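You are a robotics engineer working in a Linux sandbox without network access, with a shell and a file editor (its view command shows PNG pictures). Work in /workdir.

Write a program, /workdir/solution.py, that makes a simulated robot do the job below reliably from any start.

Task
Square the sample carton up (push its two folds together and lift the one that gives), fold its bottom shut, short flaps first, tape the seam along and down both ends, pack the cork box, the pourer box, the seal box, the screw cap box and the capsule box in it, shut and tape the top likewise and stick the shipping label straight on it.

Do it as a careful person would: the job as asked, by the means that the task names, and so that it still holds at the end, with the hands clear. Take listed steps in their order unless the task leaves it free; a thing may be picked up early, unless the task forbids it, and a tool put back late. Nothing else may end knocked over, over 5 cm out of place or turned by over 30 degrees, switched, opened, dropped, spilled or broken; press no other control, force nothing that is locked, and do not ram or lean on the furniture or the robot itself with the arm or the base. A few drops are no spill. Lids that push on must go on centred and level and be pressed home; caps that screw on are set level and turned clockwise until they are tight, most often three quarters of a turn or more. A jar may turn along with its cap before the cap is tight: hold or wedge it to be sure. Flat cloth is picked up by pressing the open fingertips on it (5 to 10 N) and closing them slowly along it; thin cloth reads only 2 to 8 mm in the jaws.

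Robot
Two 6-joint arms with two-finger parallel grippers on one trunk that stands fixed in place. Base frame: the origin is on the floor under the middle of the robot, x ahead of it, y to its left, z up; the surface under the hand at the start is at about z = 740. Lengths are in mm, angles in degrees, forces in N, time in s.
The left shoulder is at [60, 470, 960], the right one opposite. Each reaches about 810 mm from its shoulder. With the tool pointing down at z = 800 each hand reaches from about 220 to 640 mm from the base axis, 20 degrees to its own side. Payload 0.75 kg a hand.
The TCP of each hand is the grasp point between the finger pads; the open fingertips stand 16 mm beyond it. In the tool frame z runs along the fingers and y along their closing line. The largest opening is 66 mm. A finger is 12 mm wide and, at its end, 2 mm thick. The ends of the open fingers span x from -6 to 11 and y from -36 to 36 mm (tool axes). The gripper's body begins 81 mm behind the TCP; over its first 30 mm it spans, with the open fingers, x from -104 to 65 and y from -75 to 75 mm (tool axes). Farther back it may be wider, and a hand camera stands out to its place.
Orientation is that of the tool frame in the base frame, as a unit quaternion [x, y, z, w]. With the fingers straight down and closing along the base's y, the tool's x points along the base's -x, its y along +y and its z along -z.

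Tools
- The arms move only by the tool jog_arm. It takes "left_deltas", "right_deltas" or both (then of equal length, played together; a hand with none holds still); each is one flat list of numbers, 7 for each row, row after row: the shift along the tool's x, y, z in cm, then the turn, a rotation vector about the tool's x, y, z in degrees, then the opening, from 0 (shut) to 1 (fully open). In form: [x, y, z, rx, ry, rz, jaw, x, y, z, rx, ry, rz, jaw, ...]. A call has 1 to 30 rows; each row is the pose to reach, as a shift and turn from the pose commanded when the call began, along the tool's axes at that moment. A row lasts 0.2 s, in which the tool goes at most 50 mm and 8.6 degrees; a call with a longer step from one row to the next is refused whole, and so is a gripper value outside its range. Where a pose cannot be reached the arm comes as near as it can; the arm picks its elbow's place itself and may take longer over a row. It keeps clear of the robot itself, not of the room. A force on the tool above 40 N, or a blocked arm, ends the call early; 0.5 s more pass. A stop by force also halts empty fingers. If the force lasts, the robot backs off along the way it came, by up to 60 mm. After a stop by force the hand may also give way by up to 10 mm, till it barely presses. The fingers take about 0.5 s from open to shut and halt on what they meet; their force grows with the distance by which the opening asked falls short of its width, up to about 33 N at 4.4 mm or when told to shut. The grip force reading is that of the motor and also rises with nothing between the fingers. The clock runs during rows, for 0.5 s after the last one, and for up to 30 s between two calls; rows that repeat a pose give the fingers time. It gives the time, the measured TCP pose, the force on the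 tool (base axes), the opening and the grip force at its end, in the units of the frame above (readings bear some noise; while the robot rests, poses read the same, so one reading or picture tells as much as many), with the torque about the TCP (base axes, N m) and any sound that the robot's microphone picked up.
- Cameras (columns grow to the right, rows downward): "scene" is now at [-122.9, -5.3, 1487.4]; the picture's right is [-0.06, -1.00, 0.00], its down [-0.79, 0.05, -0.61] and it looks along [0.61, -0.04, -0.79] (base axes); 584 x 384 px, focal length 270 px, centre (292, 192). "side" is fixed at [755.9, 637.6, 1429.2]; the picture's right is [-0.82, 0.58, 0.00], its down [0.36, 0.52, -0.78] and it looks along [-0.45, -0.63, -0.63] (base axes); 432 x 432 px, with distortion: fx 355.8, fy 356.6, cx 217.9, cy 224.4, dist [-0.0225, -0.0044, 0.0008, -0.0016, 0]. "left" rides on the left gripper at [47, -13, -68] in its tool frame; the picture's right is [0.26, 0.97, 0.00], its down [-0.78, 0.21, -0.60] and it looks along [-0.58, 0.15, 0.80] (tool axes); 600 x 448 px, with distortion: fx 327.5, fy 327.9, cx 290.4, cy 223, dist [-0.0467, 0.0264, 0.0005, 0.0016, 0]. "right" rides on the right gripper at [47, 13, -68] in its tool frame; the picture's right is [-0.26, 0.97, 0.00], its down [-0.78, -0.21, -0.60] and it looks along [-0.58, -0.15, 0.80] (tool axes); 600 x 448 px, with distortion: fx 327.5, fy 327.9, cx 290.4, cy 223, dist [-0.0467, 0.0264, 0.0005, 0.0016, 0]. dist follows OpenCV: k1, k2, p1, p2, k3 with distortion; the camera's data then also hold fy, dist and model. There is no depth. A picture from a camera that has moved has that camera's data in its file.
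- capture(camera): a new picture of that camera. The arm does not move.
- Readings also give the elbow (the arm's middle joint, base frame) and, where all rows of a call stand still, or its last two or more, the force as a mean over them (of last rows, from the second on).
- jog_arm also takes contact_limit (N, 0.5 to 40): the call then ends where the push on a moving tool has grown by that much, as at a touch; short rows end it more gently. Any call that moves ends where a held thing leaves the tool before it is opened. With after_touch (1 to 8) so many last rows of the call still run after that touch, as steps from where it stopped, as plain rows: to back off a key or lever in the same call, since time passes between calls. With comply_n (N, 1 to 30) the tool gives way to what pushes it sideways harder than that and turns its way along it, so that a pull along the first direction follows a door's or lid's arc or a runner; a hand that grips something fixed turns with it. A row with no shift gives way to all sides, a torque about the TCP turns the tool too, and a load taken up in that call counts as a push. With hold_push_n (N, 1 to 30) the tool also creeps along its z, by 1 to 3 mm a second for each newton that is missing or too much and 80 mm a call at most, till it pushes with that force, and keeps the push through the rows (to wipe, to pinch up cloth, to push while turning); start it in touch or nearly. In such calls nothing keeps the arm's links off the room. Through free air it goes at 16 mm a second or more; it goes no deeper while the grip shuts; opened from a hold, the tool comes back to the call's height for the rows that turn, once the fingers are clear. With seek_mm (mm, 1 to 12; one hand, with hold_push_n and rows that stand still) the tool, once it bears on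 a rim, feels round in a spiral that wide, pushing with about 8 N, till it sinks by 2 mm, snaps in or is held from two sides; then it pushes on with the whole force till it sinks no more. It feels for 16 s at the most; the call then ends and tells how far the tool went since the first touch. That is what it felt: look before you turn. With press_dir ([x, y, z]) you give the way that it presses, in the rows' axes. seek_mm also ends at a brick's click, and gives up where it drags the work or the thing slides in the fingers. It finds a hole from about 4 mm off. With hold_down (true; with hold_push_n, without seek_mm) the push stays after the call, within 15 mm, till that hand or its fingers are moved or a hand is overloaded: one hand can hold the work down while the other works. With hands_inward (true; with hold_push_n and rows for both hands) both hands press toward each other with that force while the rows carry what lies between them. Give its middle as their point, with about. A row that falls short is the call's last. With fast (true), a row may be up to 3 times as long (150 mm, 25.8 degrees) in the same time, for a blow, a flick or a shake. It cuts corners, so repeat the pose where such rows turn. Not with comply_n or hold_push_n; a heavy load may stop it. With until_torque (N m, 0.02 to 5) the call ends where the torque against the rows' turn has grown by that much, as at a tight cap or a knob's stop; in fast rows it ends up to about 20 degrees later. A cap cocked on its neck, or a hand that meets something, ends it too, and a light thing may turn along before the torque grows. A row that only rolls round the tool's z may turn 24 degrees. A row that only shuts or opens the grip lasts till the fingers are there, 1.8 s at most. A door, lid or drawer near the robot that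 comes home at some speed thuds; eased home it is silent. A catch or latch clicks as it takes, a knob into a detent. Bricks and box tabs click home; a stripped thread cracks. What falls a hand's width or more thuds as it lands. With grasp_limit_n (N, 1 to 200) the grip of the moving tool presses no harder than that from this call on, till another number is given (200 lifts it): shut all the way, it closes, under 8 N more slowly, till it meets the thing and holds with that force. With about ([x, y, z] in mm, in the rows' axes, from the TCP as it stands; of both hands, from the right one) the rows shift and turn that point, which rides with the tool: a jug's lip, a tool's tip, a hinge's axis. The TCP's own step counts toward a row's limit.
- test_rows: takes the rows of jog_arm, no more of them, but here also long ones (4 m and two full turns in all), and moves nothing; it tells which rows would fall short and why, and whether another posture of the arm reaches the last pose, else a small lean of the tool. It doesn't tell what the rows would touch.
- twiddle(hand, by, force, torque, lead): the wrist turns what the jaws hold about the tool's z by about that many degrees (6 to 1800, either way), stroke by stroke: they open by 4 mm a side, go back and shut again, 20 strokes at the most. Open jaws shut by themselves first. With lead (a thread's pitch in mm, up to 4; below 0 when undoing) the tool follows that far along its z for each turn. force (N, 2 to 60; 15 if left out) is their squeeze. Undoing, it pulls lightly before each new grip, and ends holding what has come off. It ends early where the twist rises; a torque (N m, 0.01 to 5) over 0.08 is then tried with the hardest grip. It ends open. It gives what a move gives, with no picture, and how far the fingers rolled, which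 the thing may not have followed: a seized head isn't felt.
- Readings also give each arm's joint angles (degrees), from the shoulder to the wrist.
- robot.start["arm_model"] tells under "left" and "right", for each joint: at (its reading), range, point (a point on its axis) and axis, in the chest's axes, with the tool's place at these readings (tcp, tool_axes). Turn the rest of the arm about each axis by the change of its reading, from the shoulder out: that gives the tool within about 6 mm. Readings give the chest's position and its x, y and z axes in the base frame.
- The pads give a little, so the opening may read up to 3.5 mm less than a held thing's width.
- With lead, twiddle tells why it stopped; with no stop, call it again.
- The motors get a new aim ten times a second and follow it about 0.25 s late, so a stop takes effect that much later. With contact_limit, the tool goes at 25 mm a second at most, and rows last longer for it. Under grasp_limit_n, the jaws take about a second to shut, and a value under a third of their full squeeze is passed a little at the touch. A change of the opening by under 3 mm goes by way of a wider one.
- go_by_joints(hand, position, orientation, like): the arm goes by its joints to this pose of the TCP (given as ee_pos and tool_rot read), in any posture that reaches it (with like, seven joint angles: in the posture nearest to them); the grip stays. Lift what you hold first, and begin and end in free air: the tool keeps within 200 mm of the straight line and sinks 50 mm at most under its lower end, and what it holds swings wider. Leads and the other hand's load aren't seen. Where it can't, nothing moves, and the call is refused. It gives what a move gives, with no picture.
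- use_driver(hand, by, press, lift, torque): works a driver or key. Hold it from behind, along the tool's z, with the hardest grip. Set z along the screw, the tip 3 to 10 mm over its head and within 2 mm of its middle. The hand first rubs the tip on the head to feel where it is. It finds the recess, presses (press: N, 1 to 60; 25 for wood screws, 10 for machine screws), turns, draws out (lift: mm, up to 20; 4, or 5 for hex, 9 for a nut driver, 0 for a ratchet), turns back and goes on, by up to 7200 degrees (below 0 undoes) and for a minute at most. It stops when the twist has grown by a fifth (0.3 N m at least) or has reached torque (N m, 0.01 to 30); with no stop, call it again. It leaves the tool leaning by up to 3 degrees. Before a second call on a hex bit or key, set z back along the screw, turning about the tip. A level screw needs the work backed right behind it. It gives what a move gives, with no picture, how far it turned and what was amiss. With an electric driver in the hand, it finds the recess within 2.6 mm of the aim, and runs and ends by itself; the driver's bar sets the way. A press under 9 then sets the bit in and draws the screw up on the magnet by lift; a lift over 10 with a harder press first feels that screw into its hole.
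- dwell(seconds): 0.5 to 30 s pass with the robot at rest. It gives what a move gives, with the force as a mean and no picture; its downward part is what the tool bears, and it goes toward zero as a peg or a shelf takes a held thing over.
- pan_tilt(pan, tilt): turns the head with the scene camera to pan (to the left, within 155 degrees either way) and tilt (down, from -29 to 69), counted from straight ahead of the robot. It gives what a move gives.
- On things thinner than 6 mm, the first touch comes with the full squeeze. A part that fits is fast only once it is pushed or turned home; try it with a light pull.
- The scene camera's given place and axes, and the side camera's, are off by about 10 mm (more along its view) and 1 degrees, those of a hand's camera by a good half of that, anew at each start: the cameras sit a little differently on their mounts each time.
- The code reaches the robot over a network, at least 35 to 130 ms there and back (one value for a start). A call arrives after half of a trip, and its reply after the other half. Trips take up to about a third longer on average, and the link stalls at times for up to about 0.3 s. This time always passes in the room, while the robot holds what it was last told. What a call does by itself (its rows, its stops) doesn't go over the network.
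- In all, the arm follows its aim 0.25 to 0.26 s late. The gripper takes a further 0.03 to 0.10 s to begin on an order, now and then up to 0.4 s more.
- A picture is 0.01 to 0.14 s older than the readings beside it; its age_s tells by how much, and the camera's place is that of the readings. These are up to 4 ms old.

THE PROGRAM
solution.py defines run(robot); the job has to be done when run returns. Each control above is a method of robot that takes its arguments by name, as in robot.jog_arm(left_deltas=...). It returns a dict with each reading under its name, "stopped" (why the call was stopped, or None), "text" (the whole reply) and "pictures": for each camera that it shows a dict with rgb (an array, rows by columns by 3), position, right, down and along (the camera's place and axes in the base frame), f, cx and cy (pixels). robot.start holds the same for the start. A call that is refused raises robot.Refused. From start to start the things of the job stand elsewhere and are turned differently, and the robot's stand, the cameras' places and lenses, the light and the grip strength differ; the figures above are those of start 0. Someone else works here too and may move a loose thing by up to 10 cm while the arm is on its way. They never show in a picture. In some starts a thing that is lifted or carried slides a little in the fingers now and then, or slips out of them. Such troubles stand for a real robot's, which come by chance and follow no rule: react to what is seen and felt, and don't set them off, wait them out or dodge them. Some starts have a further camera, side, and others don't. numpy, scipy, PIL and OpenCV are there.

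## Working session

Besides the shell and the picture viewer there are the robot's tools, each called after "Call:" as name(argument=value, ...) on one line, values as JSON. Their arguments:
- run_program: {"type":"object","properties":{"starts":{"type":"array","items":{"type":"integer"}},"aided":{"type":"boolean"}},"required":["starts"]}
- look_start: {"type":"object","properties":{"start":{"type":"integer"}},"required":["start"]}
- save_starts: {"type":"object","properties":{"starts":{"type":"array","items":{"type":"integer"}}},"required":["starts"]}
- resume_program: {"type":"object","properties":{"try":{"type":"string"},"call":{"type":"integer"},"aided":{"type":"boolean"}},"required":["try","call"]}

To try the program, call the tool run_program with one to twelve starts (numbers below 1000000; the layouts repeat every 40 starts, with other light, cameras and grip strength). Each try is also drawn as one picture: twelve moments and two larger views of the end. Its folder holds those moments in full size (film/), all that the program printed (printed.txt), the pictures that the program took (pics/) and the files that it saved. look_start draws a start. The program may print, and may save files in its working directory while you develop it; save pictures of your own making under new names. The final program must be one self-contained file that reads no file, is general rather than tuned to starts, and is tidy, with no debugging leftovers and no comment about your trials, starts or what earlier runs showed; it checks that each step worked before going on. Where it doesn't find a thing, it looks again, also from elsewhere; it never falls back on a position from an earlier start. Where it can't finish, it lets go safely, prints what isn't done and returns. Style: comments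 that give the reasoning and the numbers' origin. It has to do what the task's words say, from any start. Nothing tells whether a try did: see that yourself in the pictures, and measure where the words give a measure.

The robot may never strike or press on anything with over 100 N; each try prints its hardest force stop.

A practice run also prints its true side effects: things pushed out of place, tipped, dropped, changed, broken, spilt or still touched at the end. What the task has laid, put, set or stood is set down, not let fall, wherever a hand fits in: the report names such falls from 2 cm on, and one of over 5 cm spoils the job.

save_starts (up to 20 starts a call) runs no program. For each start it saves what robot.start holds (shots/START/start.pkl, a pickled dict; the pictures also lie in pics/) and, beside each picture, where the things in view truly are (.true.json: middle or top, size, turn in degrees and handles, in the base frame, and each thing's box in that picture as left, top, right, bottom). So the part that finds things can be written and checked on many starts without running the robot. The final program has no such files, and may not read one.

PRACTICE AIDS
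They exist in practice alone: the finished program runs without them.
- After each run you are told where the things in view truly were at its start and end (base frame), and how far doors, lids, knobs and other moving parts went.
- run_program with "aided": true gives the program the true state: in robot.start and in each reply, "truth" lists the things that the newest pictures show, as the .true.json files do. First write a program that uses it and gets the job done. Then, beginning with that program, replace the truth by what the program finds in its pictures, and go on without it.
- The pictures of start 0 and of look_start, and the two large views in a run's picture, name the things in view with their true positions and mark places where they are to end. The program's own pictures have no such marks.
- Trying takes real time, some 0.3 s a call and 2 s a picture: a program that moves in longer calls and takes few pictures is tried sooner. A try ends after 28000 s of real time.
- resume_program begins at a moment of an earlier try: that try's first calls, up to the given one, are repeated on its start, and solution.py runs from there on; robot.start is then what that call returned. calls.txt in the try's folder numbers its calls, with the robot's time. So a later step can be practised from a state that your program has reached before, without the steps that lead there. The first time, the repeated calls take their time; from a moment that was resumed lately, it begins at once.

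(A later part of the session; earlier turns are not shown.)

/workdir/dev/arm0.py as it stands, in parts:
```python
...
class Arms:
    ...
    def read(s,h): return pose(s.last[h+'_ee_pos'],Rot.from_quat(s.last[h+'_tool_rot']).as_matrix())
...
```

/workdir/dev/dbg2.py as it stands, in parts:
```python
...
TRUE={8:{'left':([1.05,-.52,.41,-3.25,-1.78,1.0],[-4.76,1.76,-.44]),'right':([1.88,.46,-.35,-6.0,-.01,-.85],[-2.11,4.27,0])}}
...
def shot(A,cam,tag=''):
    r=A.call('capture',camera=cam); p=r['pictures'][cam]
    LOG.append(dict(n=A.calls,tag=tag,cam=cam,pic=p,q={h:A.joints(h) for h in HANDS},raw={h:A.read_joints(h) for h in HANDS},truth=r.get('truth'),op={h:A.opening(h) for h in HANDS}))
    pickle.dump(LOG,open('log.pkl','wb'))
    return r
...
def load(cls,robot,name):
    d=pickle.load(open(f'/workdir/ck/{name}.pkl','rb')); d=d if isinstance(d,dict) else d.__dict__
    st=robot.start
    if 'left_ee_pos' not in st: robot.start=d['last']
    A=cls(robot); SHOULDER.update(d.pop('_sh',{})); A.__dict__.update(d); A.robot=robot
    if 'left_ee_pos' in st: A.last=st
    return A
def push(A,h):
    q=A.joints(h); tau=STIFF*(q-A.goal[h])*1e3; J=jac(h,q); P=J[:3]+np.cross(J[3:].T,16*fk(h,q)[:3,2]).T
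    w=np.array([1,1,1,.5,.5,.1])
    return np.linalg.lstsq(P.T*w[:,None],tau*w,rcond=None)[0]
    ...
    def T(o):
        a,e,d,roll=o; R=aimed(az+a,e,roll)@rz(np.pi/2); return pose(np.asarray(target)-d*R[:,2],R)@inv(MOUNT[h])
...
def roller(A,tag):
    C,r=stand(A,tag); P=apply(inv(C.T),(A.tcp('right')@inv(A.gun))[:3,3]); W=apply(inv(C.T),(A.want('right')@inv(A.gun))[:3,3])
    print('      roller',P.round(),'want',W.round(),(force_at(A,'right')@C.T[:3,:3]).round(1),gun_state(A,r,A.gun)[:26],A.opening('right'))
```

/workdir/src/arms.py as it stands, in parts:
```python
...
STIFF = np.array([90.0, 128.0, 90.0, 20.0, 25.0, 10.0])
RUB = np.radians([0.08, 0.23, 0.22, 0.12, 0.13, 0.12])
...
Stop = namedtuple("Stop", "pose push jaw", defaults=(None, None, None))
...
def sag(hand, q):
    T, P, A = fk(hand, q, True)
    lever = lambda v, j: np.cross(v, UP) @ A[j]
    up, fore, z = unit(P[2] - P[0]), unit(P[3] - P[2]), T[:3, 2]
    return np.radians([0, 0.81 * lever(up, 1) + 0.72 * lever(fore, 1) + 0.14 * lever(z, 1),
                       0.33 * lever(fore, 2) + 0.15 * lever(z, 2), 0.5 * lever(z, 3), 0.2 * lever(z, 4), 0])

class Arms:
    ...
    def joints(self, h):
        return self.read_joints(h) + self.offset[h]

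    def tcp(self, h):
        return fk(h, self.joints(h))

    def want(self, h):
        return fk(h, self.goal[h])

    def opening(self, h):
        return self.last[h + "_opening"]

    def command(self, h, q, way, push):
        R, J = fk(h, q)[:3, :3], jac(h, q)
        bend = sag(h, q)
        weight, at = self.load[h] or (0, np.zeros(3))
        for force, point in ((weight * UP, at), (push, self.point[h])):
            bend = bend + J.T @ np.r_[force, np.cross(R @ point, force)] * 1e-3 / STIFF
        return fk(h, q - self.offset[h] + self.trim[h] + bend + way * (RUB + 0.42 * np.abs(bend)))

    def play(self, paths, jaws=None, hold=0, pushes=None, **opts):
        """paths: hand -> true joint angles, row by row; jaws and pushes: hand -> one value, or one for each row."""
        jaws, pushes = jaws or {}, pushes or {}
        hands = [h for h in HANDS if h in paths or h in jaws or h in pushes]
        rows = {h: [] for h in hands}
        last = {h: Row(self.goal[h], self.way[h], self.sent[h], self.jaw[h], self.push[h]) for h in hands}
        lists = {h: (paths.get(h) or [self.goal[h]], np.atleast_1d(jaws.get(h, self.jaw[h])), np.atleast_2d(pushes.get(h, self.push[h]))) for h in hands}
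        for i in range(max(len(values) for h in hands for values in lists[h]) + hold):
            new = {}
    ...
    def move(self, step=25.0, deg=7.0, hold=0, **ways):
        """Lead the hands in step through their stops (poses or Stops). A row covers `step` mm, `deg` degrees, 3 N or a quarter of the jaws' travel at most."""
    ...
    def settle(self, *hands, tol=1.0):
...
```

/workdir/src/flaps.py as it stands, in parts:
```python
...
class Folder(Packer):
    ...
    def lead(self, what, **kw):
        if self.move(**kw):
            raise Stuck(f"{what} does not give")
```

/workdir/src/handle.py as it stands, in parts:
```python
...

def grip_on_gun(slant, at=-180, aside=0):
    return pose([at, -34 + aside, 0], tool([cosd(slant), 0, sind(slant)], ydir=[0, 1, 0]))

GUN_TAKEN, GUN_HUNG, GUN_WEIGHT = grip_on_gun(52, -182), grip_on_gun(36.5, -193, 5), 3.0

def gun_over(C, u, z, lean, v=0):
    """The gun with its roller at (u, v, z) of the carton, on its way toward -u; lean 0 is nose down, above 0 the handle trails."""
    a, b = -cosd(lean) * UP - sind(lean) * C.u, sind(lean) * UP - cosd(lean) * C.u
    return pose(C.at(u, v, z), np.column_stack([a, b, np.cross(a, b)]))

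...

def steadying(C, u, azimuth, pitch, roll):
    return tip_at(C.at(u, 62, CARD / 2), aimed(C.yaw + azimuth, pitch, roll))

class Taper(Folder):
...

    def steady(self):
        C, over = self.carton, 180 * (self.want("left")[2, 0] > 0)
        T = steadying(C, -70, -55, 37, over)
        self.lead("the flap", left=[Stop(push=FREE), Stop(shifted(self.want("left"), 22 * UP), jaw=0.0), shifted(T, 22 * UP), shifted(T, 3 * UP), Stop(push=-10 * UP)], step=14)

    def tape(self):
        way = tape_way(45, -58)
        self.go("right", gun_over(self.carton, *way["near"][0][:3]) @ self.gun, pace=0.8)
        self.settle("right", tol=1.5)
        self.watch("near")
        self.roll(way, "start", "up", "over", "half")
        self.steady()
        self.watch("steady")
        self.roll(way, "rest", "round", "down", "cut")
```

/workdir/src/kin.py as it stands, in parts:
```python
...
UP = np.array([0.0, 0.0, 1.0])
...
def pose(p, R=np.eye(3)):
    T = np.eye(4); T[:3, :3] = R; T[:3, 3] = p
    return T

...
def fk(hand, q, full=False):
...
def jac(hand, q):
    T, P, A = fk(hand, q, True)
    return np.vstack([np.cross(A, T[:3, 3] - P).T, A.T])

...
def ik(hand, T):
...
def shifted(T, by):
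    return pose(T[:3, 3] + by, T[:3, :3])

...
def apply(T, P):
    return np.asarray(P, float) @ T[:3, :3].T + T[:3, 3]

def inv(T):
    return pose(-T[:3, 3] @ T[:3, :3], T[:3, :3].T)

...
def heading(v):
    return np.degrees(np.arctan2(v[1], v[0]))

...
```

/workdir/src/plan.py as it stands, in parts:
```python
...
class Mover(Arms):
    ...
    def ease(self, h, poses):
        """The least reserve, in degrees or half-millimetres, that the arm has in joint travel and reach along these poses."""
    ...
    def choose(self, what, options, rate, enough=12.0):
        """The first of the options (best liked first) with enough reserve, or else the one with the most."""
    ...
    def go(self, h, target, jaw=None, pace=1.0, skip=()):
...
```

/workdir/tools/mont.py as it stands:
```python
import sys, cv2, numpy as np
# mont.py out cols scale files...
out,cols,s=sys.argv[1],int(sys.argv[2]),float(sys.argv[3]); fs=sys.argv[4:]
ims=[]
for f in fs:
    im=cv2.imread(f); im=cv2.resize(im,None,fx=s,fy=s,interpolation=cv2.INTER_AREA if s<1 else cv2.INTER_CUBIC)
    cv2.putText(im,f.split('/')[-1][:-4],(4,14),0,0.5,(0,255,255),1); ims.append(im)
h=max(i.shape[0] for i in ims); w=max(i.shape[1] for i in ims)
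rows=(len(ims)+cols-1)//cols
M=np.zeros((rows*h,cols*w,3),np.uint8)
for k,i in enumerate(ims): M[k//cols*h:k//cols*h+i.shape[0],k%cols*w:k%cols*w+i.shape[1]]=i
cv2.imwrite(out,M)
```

Call:
resume_program(try="054_start8", call=599, aided=true)

```text
start 8: the program crashed; ended at 907 s after 21 calls; force stops 0; side effects: sample carton back top is still touched; sample carton front top is still touched; carton gun is still touched; picture: runs/055_start8/film.png
truly, at the start (base frame, mm): sample carton middle [445.0, -165.0, 742.0], turned -90.0 degrees; cork box middle [326.0, 32.0, 759.0], turned -162.0 degrees; sample carton inside top [400.0, -165.0, 828.0], turned -90.0 degrees; pourer box middle [420.0, 50.0, 760.0], turned -93.0 degrees; seal box middle [342.0, 160.0, 757.0], turned -141.0 degrees; screw cap box middle [372.0, 253.0, 758.0], turned -11.0 degrees; capsule box middle [498.0, 204.0, 760.0], turned -21.0 degrees; shipping label middle [605.0, 60.0, 815.0], turned -90.0 degrees; sample carton left bottom flap middle [355.0, -130.0, 749.0], turned to 0.0 degrees (shut 90.0, open 0.0); sample carton front bottom flap middle [351.0, -165.0, 742.0], turned to 0.0 degrees (shut 90.0, open 0.0); sample carton left wall middle [445.0, -130.0, 749.0], turned to 2.0 degrees (shut 90.0, open 0.0); sample carton left top flap middle [535.0, -130.0, 749.0], turned to 0.0 degrees (shut 90.0, open 0.0); sample carton back bottom flap middle [351.0, -335.0, 752.0], turned to 0.0 degrees (shut 90.0, open 0.0); sample carton front top flap middle [539.0, -165.0, 742.0], turned to 0.0 degrees (shut 90.0, open 0.0); sample carton back wall middle [445.0, -335.0, 752.0], turned to 178.0 degrees (shut 90.0, open 0.0); sample carton right bottom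 flap middle [355.0, -370.0, 745.0], turned to -0.0 degrees (shut 90.0, open 0.0)
truly, at the end (base frame, mm): sample carton middle [443.0, -97.0, 792.0], turned -42.0 degrees; pourer box middle [423.0, -199.0, 805.0], turned -42.0 degrees; seal box middle [369.0, -95.0, 764.0], turned -42.0 degrees; shipping label middle [605.0, 60.0, 815.0], turned -90.0 degrees; sample carton left top flap middle [327.0, -108.0, 839.0], turned to 90.0 degrees (shut 90.0, open 0.0); red tape gun middle [398.0, -200.0, 988.0], turned -130.0 degrees; sample carton left wall middle [294.0, -80.0, 792.0], turned to 89.6 degrees (shut 90.0, open 0.0); sample carton back top flap middle [356.0, -194.0, 843.0], turned to 90.3 degrees (shut 90.0, open 0.0); sample carton front top flap middle [414.0, -129.0, 843.0], turned to 90.3 degrees (shut 90.0, open 0.0); sample carton left bottom flap middle [327.0, -108.0, 745.0], turned to 89.7 degrees (shut 90.0, open 0.0); sample carton back wall middle [327.0, -226.0, 792.0], turned to 90.4 degrees (shut 90.0, open 0.0); sample carton right top flap middle [443.0, -214.0, 839.0], turned to 90.0 degrees (shut 90.0, open 0.0); sample carton right wall middle [475.0, -243.0, 792.0], turned to 89.6 degrees (shut 90.0, open 0.0); label feeder middle [631.0, 60.0, 777.0], turned -90.0 degrees
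truly, parts that move: sample carton left bottom flap turns from 90 (shut) to 0 (open) degrees: 0 at the start, 0 to 89.7 on the way, 89.7 at the end; sample carton front bottom flap turns from 90 (shut) to 0 (open) degrees: 0 at the start, 0 to 90 on the way, 90 at the end; sample carton left wall turns from 90 (shut) to 0 (open) degrees: 2 at the start, 2 to 89.6 on the way, 89.6 at the end; sample carton left top flap turns from 90 (shut) to 0 (open) degrees: 0 at the start, -1.4 to 99.7 on the way, 90 at the end; sample carton back bottom flap turns from 90 (shut) to 0 (open) degrees: 0 at the start, 0 to 90 on the way, 90 at the end; sample carton front top flap turns from 90 (shut) to 0 (open) degrees: 0 at the start, -1.3 to 90.3 on the way, 90.3 at the end; sample carton back wall turns from 90 (shut) to 0 (open) degrees: 178 at the start, 90.4 to 178 on the way, 90.4 at the end; sample carton right bottom flap turns from 90 (shut) to 0 (open) degrees: -0 at the start, -0 to 89.7 on the way, 89.7 at the end
600 start lF[2,-3,-12] rF[0,0,0] c(385,-161) yaw -42 tilt 90 [90, 90, 90, 90]
CHECKPOINT 055_start8 gun call 606 t 879.3
611 near lF[3,-5,-13] rF[0,0,0] c(385,-161) yaw -42 tilt 90 [90, 90, 90, 90]
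      roller [157.   0. -49.] want [158.  -0. -50.] [-0.1 -0.   0.1] gun off [-13.   7.  -4.] o 21.7
613 start lF[3,-5,-13] rF[-8,8,-4] c(385,-161) yaw -42 tilt 90 [90, 90, 90, 90]
      roller [122.   1. -53.] want [137.   0. -55.] [-11.    0.8  -4. ] gun off [-13.   5.  -4.] o 22.3
615 up lF[3,-5,-13] rF[-13,9,-5] c(385,-161) yaw -42 tilt 90 [90, 90, 90, 90]
      roller [101. -18.  -7.] want [137.   0.  -8.] [-15.8  -1.6  -5.3] gun off [-16.   1.  -6.] o 24.5
618 over lF[3,-5,-13] rF[0,0,-11] c(385,-161) yaw -42 tilt 90 [90, 90, 90, 90]
      roller [114. -10.   3.] want [110.   0.  15.] [  0.5   0.1 -11.3] gun off [-11.   6.  -4.] o 21.7
620 half lF[3,-5,-13] rF[2,1,-17] c(385,-161) yaw -42 tilt 90 [90, 90, 90, 90]
      roller [ -7. -19. -10.] want [-15.   0.  15.] [  0.8   1.6 -16.8] gun off [-13.   7. -11.] o 21.7
Traceback (most recent call last):
  File "solution.py", line 9, in run
    A.tape(); del Taper.watch; shot(A,'side'); save(A,'end')
    ~~~~~~^^
  File "/workdir/src/handle.py", line 64, in tape
    self.steady()
    ~~~~~~~~~~~^^
  File "/workdir/src/handle.py", line 56, in steady
    self.lead("the flap", left=[Stop(push=FREE), Stop(shifted(self.want("left"), 22 * UP), jaw=0.0), shifted(T, 22 * UP), shifted(T, 3 * UP), Stop(push=-10 * UP)], step=14)
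    ~~~~~~~~~^^^^^^^^^^^^^^^^^^^^^^^^^^^^^^^^^^^^^^^^^^^^^^^^^^^^^^^^^^^^^^^^^^^^^^^^^^^^^^^^^^^^^^^^^^^^^^^^^^^^^^^^^^^^^^^^^^^^^^^^^^^^^^^^^^^^^^^^^^^^^^^^^^^^^^^^^^^^^^^
  File "/workdir/src/flaps.py", line 65, in lead
    if self.move(**kw):
       ~~~~~~~~~^^^^^^
  File "/workdir/src/arms.py", line 127, in move
    raise Stuck(f"the {h} wrist would have to flip")
arms.Stuck: the left wrist would have to flip
```

```bash
cd /workdir; ls runs/055_start8/pics/*right.png runs/036_start8/pics/*right.png; python3 tools/mont.py tmp/a.png 2 1.3 $(ls runs/055_start8/pics/*right.png | tail -1) $(ls runs/036_start8/pics/*right.png | tail -1) $(ls runs/055_start8/pics/*scene.png | tail -4 | head -1) $(ls runs/055_start8/pics/*scene.png | tail -1); grep -v "^call\|plan" runs/036_start8/printed.txt
```

```text
runs/036_start8/pics/348_right.png
runs/036_start8/pics/352_right.png
runs/036_start8/pics/360_right.png
runs/055_start8/pics/702_right.png
270 start lF[0,0,0] rF[4,3,2] c[389, -121, 876] yaw -110.3 tilt 0.1 th 89.9 [90, 90, 90, 90]
276 gun down lF[-1,1,1] rF[1,1,1] c[389, -122, 876] yaw -110.2 tilt 0.1 th 89.9 [90, 0, 90, 90]
[{'name': 'red tape gun', 'centre': [478.0, -603.0, 769.0], 'size': [307.0, 125.0, 58.0], 'yaw': 14.0, 'tilt': 0, 'foot_top_z': [740.0, 798.0], 'handles': [[392.0, -643.0, 769.0]]}]
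280 clasp lF[1,2,0] rF[0,-2,0] c[392, -117, 876] yaw -110.4 tilt 0.0 th 89.9 [90, 90, 90, 90]
282 carried lF[-1,0,0] rF[-2,-5,1] c[369, -151, 876] yaw -46.1 tilt 0.0 th 89.9 [90, 90, 90, 90]
284 free lF[2,-3,-2] rF[-2,-1,2] c[369, -150, 876] yaw -45.6 tilt 0.0 th 89.9 [90, 90, 90, 90]
287 held lF[-9,15,4] rF[0,0,0] c[363, -156, 876] yaw -45.5 tilt 0.1 th 89.9 [90, 90, 90, 90]
gun off [ 5. -3.  0.] op 22.0 F [0. 1. 0.] e 0.2d
CHECKPOINT 036_start8 grip call 293 t 331.1
25 gun off [ 6. -2.  7.] op 21.7 F [-1.  0.  2.] e 0.6d [9]
50 gun off [ 6. -1. 12.] op 21.7 F [-2.  1.  2.] e 0.7d [16]
90 gun off [ 5. -2. 12.] op 21.7 F [ 0. -0.  2.] e 0.8d [16]
CHECKPOINT 036_start8 end call 301 t 335.6
```

View /workdir/tmp/a.png

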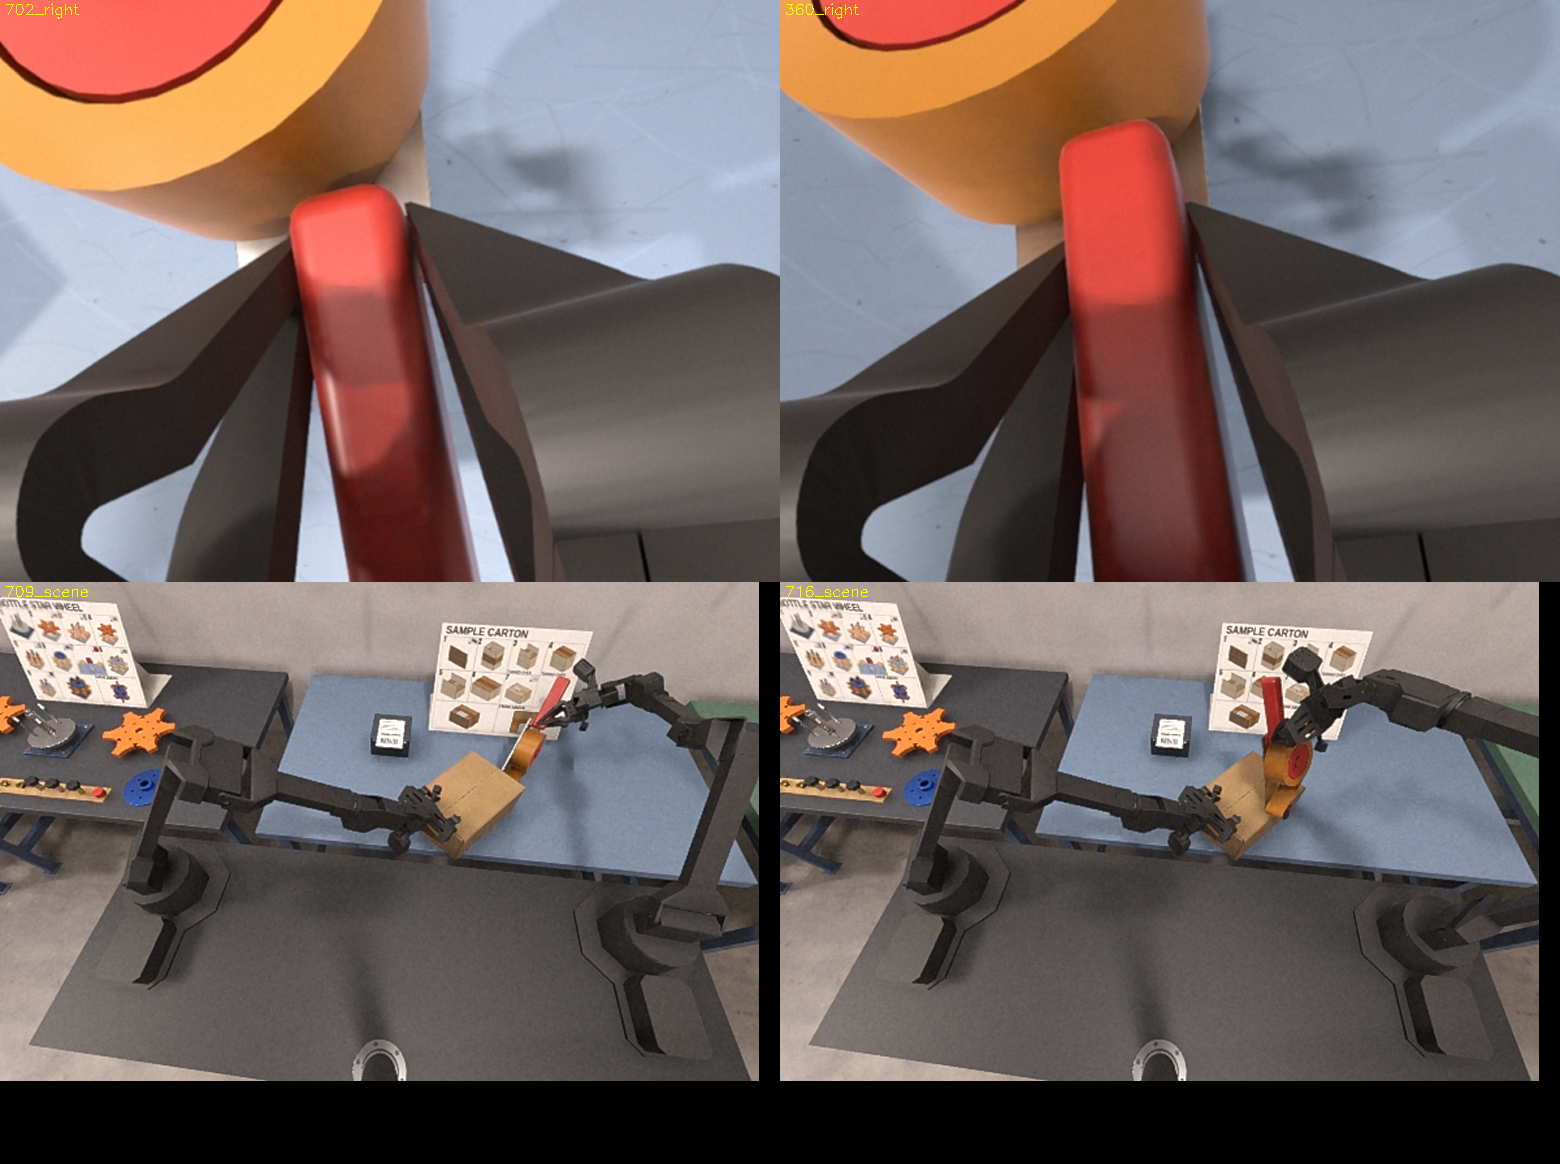

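```bash
cd /workdir; cat > tmp/lg3.py <<'E'
import sys; sys.path[:0]=['/workdir/dev']
from dbg2 import *
from handle import *
from scipy.optimize import least_squares
for h in HANDS: SHOULDER[h]=RATED_SHOULDER[h]+TRUE[8][h][1]
L=pickle.load(open(f'runs/{sys.argv[1]}/log.pkl','rb'))
for e in L:
    t=[t for t in e['truth'] if 'gun' in t['name']]
    if not t: continue
    t=t[0]; T=fk('right',e['q']['right'])
    def G(p): return T@inv(grip_on_gun(p[0],p[1],p[2]))@pose([0,0,p[3]])
    def res(p):
        g=G(p); z=-g[:3,2]
        return np.r_[apply(g,[-142,-52,0])-t['centre'],np.degrees(np.arccos(z[2]))-t['tilt'],0.3*p[3],0.02*(p[0]-40)]
    s=least_squares(res,[40,-182,0,0]); print(e['tag'],t['yaw'],t['tilt'],t.get('handles'),'fit',s.x,s.fun[:4],'heading',round(heading(G(s.x)[:3,0])), 'handle',apply(inv(G(s.x)),t['handles'][0]) if 'handles' in t else '')
E
python3 tmp/lg3.py 055_start8
```

```text
start 14.0 0 [[394.0, -649.0, 769.0]] fit [ 123.7 -442.2 -219.5   40.8] [ 0.8 -0.9  3.5 19.3] heading -46 handle [-171.2   37.6   14.1]
 14.0 3 [[396.0, -650.0, 887.0]] fit [  48.3 -182.6   -0.5    0.5] [0. 0. 0. 0.] heading 14 handle [-235.9  -34.7    0.1]
near 154.0 82 [[656.0, -385.0, 949.0]] fit [  47.7 -180.    -1.7    3. ] [-0.1 -0.2  0.   0.3] heading 154 handle [-235.7  -33.6    0.5]
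start 155.0 83 [[633.0, -361.0, 940.0]] fit [  47.4 -180.     0.2    2.9] [-0.1 -0.2  0.   0.3] heading 153 handle [-234.5  -28.7    2.2]
up 177.0 78 [[621.0, -336.0, 978.0]] fit [  52.1 -177.2    3.6    2.9] [-0.1 -0.2  0.1  0.3] heading 164 handle [-230.3  -17.4    7.8]
over -125.0 78 [[494.0, -247.0, 1089.0]] fit [  46.7 -182.4   -0.8    2.7] [-0.2 -0.2  0.   0.2] heading -129 handle [-234.3  -32.8    0.9]
half -130.0 62 [[413.0, -155.0, 1070.0]] fit [  60.5 -181.6   -1.5    5.1] [-0.3 -0.3  0.2  0.3] heading -130 handle [-235.1  -34.7    0.8]
```

```bash
cd /workdir; sed -i "s/T=fk('right',e\['q'\]\['right'\])/T=fk('right',(e['raw']['right'] if 'raw' in e else e['q']['right']-np.radians(CAL[8]['right'][0]))+np.radians(TRUE[8]['right'][0]))/; s/,s.fun\[:4\]//" tmp/lg3.py; for r in 036 037 039 040 041 043; do echo $r; python3 tmp/lg3.py ${r}_start8 | cut -c1-150 | awk -F'fit' '{print substr($1,1,22),$2}' | tail -6; done
```

```text
036
 12.0 0 [[391.0, -638.  [  52.1 -190.5    0.7   -1.7] heading 10 handle [-235.   -30.4   -0.4]
 10.0 9 [[393.0, -637.  [  42.9 -191.4   -0.    -2.8] heading 10 handle [-235.5  -34.    -0.9]
 10.0 16 [[394.0, -634  [  36.1 -192.1   -0.7   -4. ] heading 10 handle [-236.1  -34.5   -1.2]
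 10.0 16 [[397.0, -637  [  35.7 -191.2   -0.4   -4.1] heading 10 handle [-234.8  -34.    -0.3]
 10.0 16 [[397.0, -637  [  35.7 -191.2   -0.4   -4.1] heading 10 handle [-234.8  -34.    -0.3]
 10.0 16 [[397.0, -637  [  35.7 -191.2   -0.4   -4.1] heading 10 handle [-234.8  -34.    -0.3]
037
 131.0 92 [[556.0, -41  [  35.6 -190.9   -1.2   -0.6] heading 132 handle [-234.7  -31.    -0.3]
 130.0 93 [[553.0, -40  [  35.6 -190.8   -0.2   -1. ] heading 130 handle [-234.7  -28.4    1.1]
 131.0 92 [[549.0, -40  [  36.1 -189.8    0.2   -0.7] heading 132 handle [-233.5  -27.9   -0.4]
 133.0 91 [[575.0, -42  [  35.5 -190.8   -0.5   -1.3] heading 133 handle [-234.4  -28.2    0.2]
 133.0 91 [[575.0, -42  [  35.5 -190.8   -0.5   -1.3] heading 133 handle [-234.4  -28.2    0.2]
end 133.0 91 [[575.0,   [  35.5 -190.8   -0.5   -1.3] heading 133 handle [-234.4  -28.2    0.2]
039
 -42.0 92 [[287.0, -14  [  35.8 -192.6   -1.9   -1.7] heading -42 handle [-235.1  -34.2   -0.2]
 -42.0 92 [[288.0, -14  [  35.8 -192.8   -1.7   -1.4] heading -42 handle [-235.4  -33.6   -1. ]
 -43.0 91 [[287.0, -14  [  36.4 -192.4   -2.3   -1.2] heading -44 handle [-235.1  -34.4   -1.5]
 15.0 91 [[356.0, -219  [  36.5 -192.3   -2.3   -1.5] heading 42 handle [-235.   -33.7   -0.5]
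 11.0 91 [[359.0, -218  [  36.5 -193.4   -2.5   -1.4] heading 39 handle [-236.   -34.5    0.3]
end 8.0 91 [[359.0, -2  [  36.5 -193.4   -2.5   -1.4] heading 39 handle [-235.   -34.5    0.3]
040
start 133.0 91 [[575.0  [  35.4 -190.7   -0.2   -1.1] heading 133 handle [-234.3  -27.9    0.3]
 136.0 90 [[448.0, -25  [  37.8 -194.9   -3.1   -2.9] heading 135 handle [-236.2  -35.6    0.1]
end 136.0 90 [[448.0,   [  37.8 -194.6   -2.5   -2.3] heading 135 handle [-235.7  -34.3    0.3]
041
start 133.0 91 [[575.0  [  35.4 -190.7   -0.2   -1.1] heading 133 handle [-234.3  -27.9    0.3]
 -53.0 87 [[248.0, -40  [  38.  -190.4    0.1   -2.4] heading -54 handle [-234.5  -28.7    0.7]
 -48.0 89 [[117.0, 87.  [  40.3 -192.5   -5.7    0.8] heading -51 handle [-235.8  -41.2   -7.3]
 -46.0 89 [[175.0, 31.  [  38.1 -193.9   -4.9   -0.3] heading -48 handle [-237.2  -42.1   -3.7]
 -44.0 91 [[118.0, 92.  [  36.9 -193.    -5.3   -1.2] heading -46 handle [-236.3  -41.9   -1.9]
end -44.0 91 [[118.0,   [  36.9 -193.    -5.3   -1.2] heading -46 handle [-236.3  -41.9   -1.9]
043
start -44.0 91 [[118.0  [  36.9 -193.3   -5.5   -1.2] heading -46 handle [-236.3  -41.9   -1.9]
 12.0 15 [[395.0, -642  [  36.8 -192.9   -1.4   -3.2] heading 13 handle [-236.2  -35.7   -1.6]
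 14.0 2 [[394.0, -646.  [  49.3 -192.1   -1.6   -1.3] heading 14 handle [-235.6  -35.7   -1. ]
gun down 14.0 0 [[394.  [  48.  -199.8   -6.    48.9] heading 13 handle [-234.7  -33.2   11.5]
```

```bash
cd /workdir
python3 - <<'E'
p='src/handle.py'; s=open(p).read()
s=s.replace('''def grip_on_gun(slant, at=-180, aside=0):
    return pose([at, -34 + aside, 0], tool''','''def grip_on_gun(slant, at=-194):
    return pose([at, -35, 3], tool''').replace("grip_on_gun(52, -182), grip_on_gun(36.5, -193, 5), 3.0","grip_on_gun(52), grip_on_gun(36.5), 3.0")
a=s.index("    def steady"); b=s.index("    def tape(")
s=s[:a]+'''    def steady(self):
        C, h = self.carton, "left"
        self.lead("the flap", left=[Stop(push=FREE), Stop(shifted(self.want(h), 25 * UP), jaw=0.0)], step=14)
        way = lambda o: [shifted(steadying(C, *o), z * UP) for z in (25, 3)]
        options = sorted(((-70, az, pitch, roll) for az in (-60, -50, -70) for pitch in (35, 45) for roll in (0, 180)),
                         key=lambda o: gap(way(o)[0], self.want(h))[1] > 120)
        above, on = way(self.choose("steady the carton", options, lambda o, floor: self.ease(h, way(o))))
        self.go(h, above)
        self.lead("the flap", left=[on, Stop(push=-10 * UP)], step=12)

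'''+s[b:]
open(p,'w').write(s)
E
```

```text
(no output)
```

Call:
resume_program(try="054_start8", call=599, aided=true)

```text
start 8: the program ran to its end; ended at 943 s after 35 calls; force stops 0; side effects: sample carton right top is still touched; carton gun is still touched; sample carton front top is still touched; picture: runs/056_start8/film.png
truly, at the start (base frame, mm): sample carton middle [445.0, -165.0, 742.0], turned -90.0 degrees; cork box middle [326.0, 32.0, 759.0], turned -162.0 degrees; sample carton inside top [400.0, -165.0, 828.0], turned -90.0 degrees; pourer box middle [420.0, 50.0, 760.0], turned -93.0 degrees; seal box middle [342.0, 160.0, 757.0], turned -141.0 degrees; screw cap box middle [372.0, 253.0, 758.0], turned -11.0 degrees; capsule box middle [498.0, 204.0, 760.0], turned -21.0 degrees; shipping label middle [605.0, 60.0, 815.0], turned -90.0 degrees; sample carton left bottom flap middle [355.0, -130.0, 749.0], turned to 0.0 degrees (shut 90.0, open 0.0); sample carton front bottom flap middle [351.0, -165.0, 742.0], turned to 0.0 degrees (shut 90.0, open 0.0); sample carton left wall middle [445.0, -130.0, 749.0], turned to 2.0 degrees (shut 90.0, open 0.0); sample carton left top flap middle [535.0, -130.0, 749.0], turned to 0.0 degrees (shut 90.0, open 0.0); sample carton back bottom flap middle [351.0, -335.0, 752.0], turned to 0.0 degrees (shut 90.0, open 0.0); sample carton front top flap middle [539.0, -165.0, 742.0], turned to 0.0 degrees (shut 90.0, open 0.0); sample carton back wall middle [445.0, -335.0, 752.0], turned to 178.0 degrees (shut 90.0, open 0.0); sample carton right bottom flap middle [355.0, -370.0, 745.0], turned to -0.0 degrees (shut 90.0, open 0.0)
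truly, at the end (base frame, mm): sample carton middle [407.0, 46.0, 792.0], turned -47.0 degrees; sample carton inside top [344.0, -13.0, 748.0], turned -47.0 degrees; pourer box middle [381.0, -54.0, 805.0], turned -47.0 degrees; shipping label middle [605.0, 60.0, 815.0], turned -90.0 degrees; sample carton right top flap middle [398.0, -71.0, 838.0], turned to 91.9 degrees (shut 90.0, open 0.0); sample carton back top flap middle [306.0, -50.0, 870.0], turned to 52.0 degrees (shut 90.0, open 0.0); sample carton front top flap middle [376.0, 17.0, 843.0], turned to 90.3 degrees (shut 90.0, open 0.0); red tape gun middle [198.0, -4.0, 957.0], turned -63.0 degrees; sample carton right wall middle [428.0, -102.0, 792.0], turned to 89.6 degrees (shut 90.0, open 0.0); sample carton back wall middle [281.0, -73.0, 792.0], turned to 90.4 degrees (shut 90.0, open 0.0); sample carton left top flap middle [291.0, 44.0, 839.0], turned to 90.1 degrees (shut 90.0, open 0.0); sample carton left wall middle [261.0, 75.0, 792.0], turned to 89.6 degrees (shut 90.0, open 0.0); label feeder middle [631.0, 60.0, 777.0], turned -90.0 degrees
truly, parts that move: sample carton left bottom flap turns from 90 (shut) to 0 (open) degrees: 0 at the start, 0 to 0 on the way, 0 at the end; sample carton front bottom flap turns from 90 (shut) to 0 (open) degrees: 0 at the start, 0 to 0 on the way, 0 at the end; sample carton left wall turns from 90 (shut) to 0 (open) degrees: 2 at the start, 2 to 89.6 on the way, 89.6 at the end; sample carton left top flap turns from 90 (shut) to 0 (open) degrees: 0 at the start, 0 to 90.1 on the way, 90.1 at the end; sample carton back bottom flap turns from 90 (shut) to 0 (open) degrees: 0 at the start, 0 to 0 on the way, 0 at the end; sample carton front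 top flap turns from 90 (shut) to 0 (open) degrees: 0 at the start, 0 to 90.4 on the way, 90.3 at the end; sample carton back wall turns from 90 (shut) to 0 (open) degrees: 178 at the start, 90.4 to 178 on the way, 90.4 at the end; sample carton right bottom flap turns from 90 (shut) to 0 (open) degrees: -0 at the start, -0 to -0 on the way, -0 at the end
600 start lF[2,-3,-12] rF[0,0,0] c(385,-161) yaw -42 tilt 90 [90, 90, 90, 90]
CHECKPOINT 056_start8 gun call 606 t 878.8
611 near lF[3,-5,-13] rF[0,0,0] c(385,-161) yaw -42 tilt 90 [90, 0, 90, 90]
      roller [158.  -1. -51.] want [158.  -0. -50.] [ 0.  -0.1 -0.1] gun off [-0.  1.  1.] op 2 21.7
call 612 None ['heard: rip']
613 start lF[3,-5,-13] rF[-7,7,-4] c(385,-161) yaw -42 tilt 90 [90, 0, 90, 90]
      roller [125.  -0. -54.] want [137.   0. -55.] [-10.5   0.6  -3.9] gun off [-1. -3.  2.] op 2 22.6
call 614 None ['heard: rip']
615 up lF[3,-5,-13] rF[-10,5,-4] c(385,-160) yaw -42 tilt 90 [90, 0, 90, 90]
      roller [123. -21. -13.] want [138.  -1.  -8.] [-11.   -2.6  -4. ] gun off [-1. -5.  2.] op 2 23.6
call 617 None ['heard: snap, rip']
618 over lF[3,-5,-13] rF[2,-1,-13] c(385,-160) yaw -42 tilt 90 [90, 0, 90, 90]
      roller [130. -17.  -3.] want [111.  -1.  15.] [  2.1   0.3 -13.4] gun off [ 2. -1.  1.] op 2 21.7
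620 half lF[3,-5,-13] rF[6,-3,-19] c(338,-122) yaw -45 tilt 90 [90, 0, 90, 90]
      roller [101. -16. -16.] want [46.  5. 15.] [  6.1   2.  -19.1] gun off [ 1. -9.  1.] op 2 25.4
call 621 None ['heard: rip']
  plan steady the carton (-70, -60, 35, 180) 23.9
625 steady lF[0,-1,-11] rF[2,1,-19] c(344,-13) yaw -47 tilt 90 [90, 0, 52, 90]
      roller [133. -92. -14.] want [122. -72.  15.] [  0.6   2.2 -18.6] gun off [ 7. -1. -3.] op 2 21.7
627 rest lF[0,-1,-11] rF[2,0,-13] c(344,-13) yaw -47 tilt 90 [90, 0, 52, 90]
      roller [ 30. -88.   2.] want [ 19. -81.  15.] [  1.6   1.5 -13.3] gun off [  5. -10.  -6.] o 25.4
629 round lF[0,-1,-11] rF[17,-9,-5] c(344,-13) yaw -47 tilt 90 [90, 0, 52, 90]
      roller [ 42. -70.   3.] want [  0. -83. -12.] [18.3  6.  -4.9] gun off [  8.   1. -18.] o 21.7
631 down lF[0,-1,-11] rF[16,-10,-3] c(344,-13) yaw -47 tilt 90 [90, 0, 52, 90]
      roller [ 47. -76. -47.] want [  0. -83. -65.] [18.2  4.9 -2.9] gun off [  5.   0. -24.] o 21.7
633 cut lF[0,-1,-11] rF[1,1,-1] c(344,-13) yaw -47 tilt 90 [90, 0, 52, 90]
      roller [-90. -82. -27.] want [-92. -91. -30.] [ 0.4  1.7 -0.6] gun off [  9.   1. -15.] o 21.7
CHECKPOINT 056_start8 end call 634 t 942.7
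```

```bash
cd /workdir; python3 tmp/lg3.py $(ls runs | tail -1) | awk -F'fit' '{print substr($1,1,22),$2}'
```

```text
Traceback (most recent call last):
  File "/workdir/tmp/lg3.py", line 15, in <module>
    s=least_squares(res,[40,-182,0,0]); print(e['tag'],t['yaw'],t['tilt'],t.get('handles'),'fit',s.x,'heading',round(heading(G(s.x)[:3,0])), 'handle',apply(inv(G(s.x)),t['handles'][0]) if 'handles' in t else '')
    return func(*args, **kwargs)
    vector_fun = VectorFunction(
        fun_wrapped,
    ...<6 lines>...
        workers=workers
    )
    self._update_fun()
    ~~~~~~~~~~~~~~~~^^
    self.f = self.fun_wrapped(xp_copy(self.x))
             ~~~~~~~~~~~~~~~~^^^^^^^^^^^^^^^^^
    return np.atleast_1d(self.fun(x))
                         ~~~~~~~~^^^
    return self.f(x, *self.args, **self.kwargs)
           ~~~~~~^^^^^^^^^^^^^^^^^^^^^^^^^^^^^^
  File "/workdir/tmp/lg3.py", line 13, in res
    g=G(p); z=-g[:3,2]
  File "/workdir/tmp/lg3.py", line 11, in G
    def G(p): return T@inv(grip_on_gun(p[0],p[1],p[2]))@pose([0,0,p[3]])
                           ~~~~~~~~~~~^^^^^^^^^^^^^^^^
TypeError: grip_on_gun() takes from 1 to 2 positional arguments but 3 were given
```

View /workdir/runs/056_start8/film.png

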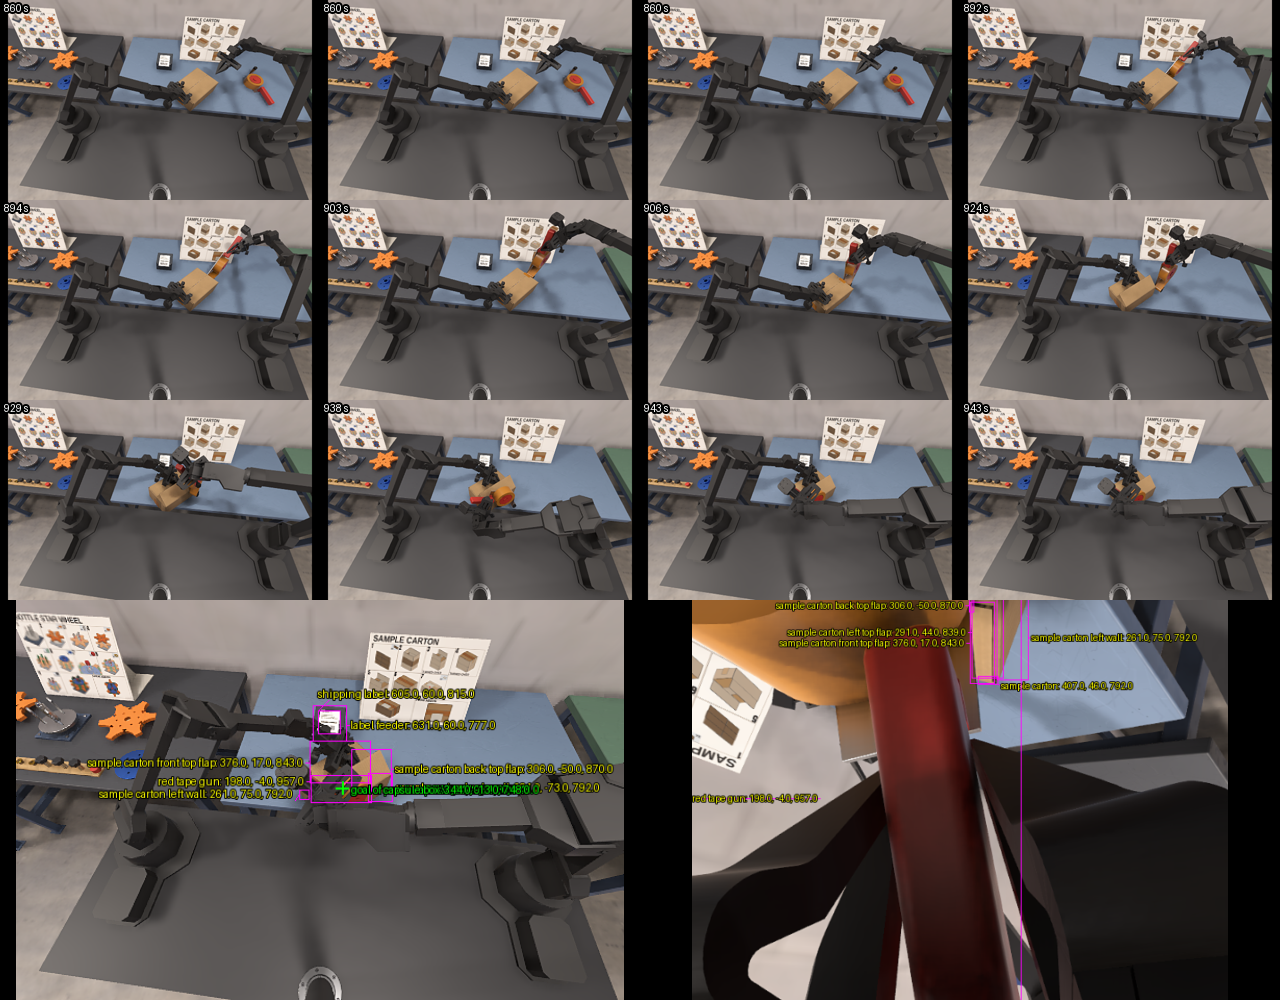

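```bash
cd /workdir; sed -i 's/inv(grip_on_gun(p\[0\],p\[1\],p\[2\]))@pose(\[0,0,p\[3\]\])/inv(pose([0,p[2],-3-p[3]])@grip_on_gun(p[0],p[1]))/' tmp/lg3.py; python3 tmp/lg3.py 056_start8 | awk -F'fit' '{print substr($1,1,22),$2}' | head -7; grep -n "rip\|snap" runs/03[789]_start8/printed.txt runs/040_start8/printed.txt -A1 | cut -c1-150 | head -60
```

```text
start 14.0 0 [[394.0,   [ 123.7 -442.2 -218.5   40.8] heading -46 handle [-171.2   37.6   14.1]
 14.0 15 [[400.0, -648  [  36.6 -195.6    0.8   -3.6] heading 14 handle [-235.4  -34.1   -1.6]
near 137.0 91 [[644.0,  [  35.7 -193.7   -1.1   -2.1] heading 137 handle [-235.4  -33.5    0.4]
start 137.0 91 [[622.0  [  36.4 -193.4    3.3   -0.9] heading 138 handle [-234.2  -26.2   -0.9]
up 142.0 90 [[615.0, -  [  36.1 -192.8    5.    -1.6] heading 142 handle [-232.5  -23.4    0.6]
over -70.0 88 [[496.0,  [  36.3 -196.     0.8   -2.1] heading -90 handle [-234.8  -32.     0.1]
half -65.0 80 [[415.0,  [  41.9 -194.7    9.2    2.3] heading -101 handle [-230.7  -19.1   -6.7]
runs/040_start8/printed.txt:5:call 326 None ['heard: rip']
runs/040_start8/printed.txt-6-326 (115, -75, 60) [132.  -1. -67.] [-3. -7.  3.] 22.0
--
runs/040_start8/printed.txt:11:call 331 None ['heard: rip']
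runs/040_start8/printed.txt-12-331 (70, 5, 10) [106.  -1.  13.] [-0. -9.  4.] 23.2
--
runs/040_start8/printed.txt:14:call 333 None ['heard: snap']
runs/040_start8/printed.txt-15-333 (0, 5, 10) [ 1.  4. 16.] [-2. -2.  3.] 21.7
--
runs/040_start8/printed.txt:17:call 335 None ['heard: rip']
runs/040_start8/printed.txt-18-336 (20, 70, 20) [15.  2. 78.] [1. 2. 2.] 21.7
```

```bash
cd /workdir; python3 - <<'E'
p='src/arms.py'; s=open(p).read()
a=s.index("    def command"); b=s.index("    def play")
s=s[:a]+'''    def command(self, h, q, way, push):
        R, J = fk(h, q)[:3, :3], jac(h, q)
        give = lambda force, point: J.T @ np.r_[force, np.cross(R @ point, force)] * 1e-3 / STIFF
        weight, at = self.load[h] or (0, np.zeros(3))
        borne = sag(h, q) + give(weight * UP, at)
        bend = borne + give(push, self.point[h])
        return fk(h, q - self.offset[h] + self.trim[h] + bend + way * (RUB + 0.42 * np.abs(borne + self.share * (bend - borne))))

    share = 1.0

'''+s[b:]
open(p,'w').write(s)
E
cat > solution.py <<'E'
import sys; sys.path[:0]=['/workdir/dev']
from dbg2 import *
from handle import *
def run(robot):
    A=load(Taper,robot,'056_start8_gun'); A.calls=606; C=A.carton; h='right'; D=[]
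    def to(u,z,l,fu,fz,tag=''):
        A.move(right=Stop(gun_over(C,u,z,l)@A.gun,fu*C.u+fz*UP),step=8,deg=5)
        P=apply(inv(C.T),(A.tcp(h)@inv(A.gun))[:3,3])
        D.append(dict(cmd=ik(h,A.sent[h])+A.offset[h],q=A.joints(h),goal=A.goal[h],way=A.way[h],push=A.push[h],F=A.last['right_force'],M=A.last['right_wrist_torque'],load=A.load[h],point=A.point[h],C=C.T,op=A.opening(h)))
        print(A.calls,(u,z),(P-[u,0,z]).round(),A.way[h].round(),np.degrees(A.joints(h)-A.goal[h]).round(1),(np.array(A.last['right_force'])@C.T[:3,:3]).round(),A.opening(h))
        pickle.dump(D,open('d.pkl','wb'))
    A.share=0
    A.go(h,gun_over(C,158,-50,45)@A.gun,pace=.8); A.settle(h)
    to(137,-55,45,0,0)
    for f in (4,8): to(137,-55,45,-f,0)
    for z in (-45,-35,-25,-35,-45,-55,-45,-35): to(137,z,45,-8,0)
    to(137,-35,45,0,0); to(160,-35,45,0,0); to(160,40,30,0,0); to(80,40,0,0,0); to(80,15,0,0,0)
    for f in (4,8): to(80,15,0,0,-f)
    for u in (70,50,30,10,-10,10,30,50,30): to(u,15,0,0,-8)
    to(30,15,0,0,0); to(30,50,0,0,0); roller(A,'end'); shot(A,'side')
E
```

```text
(no output)
```

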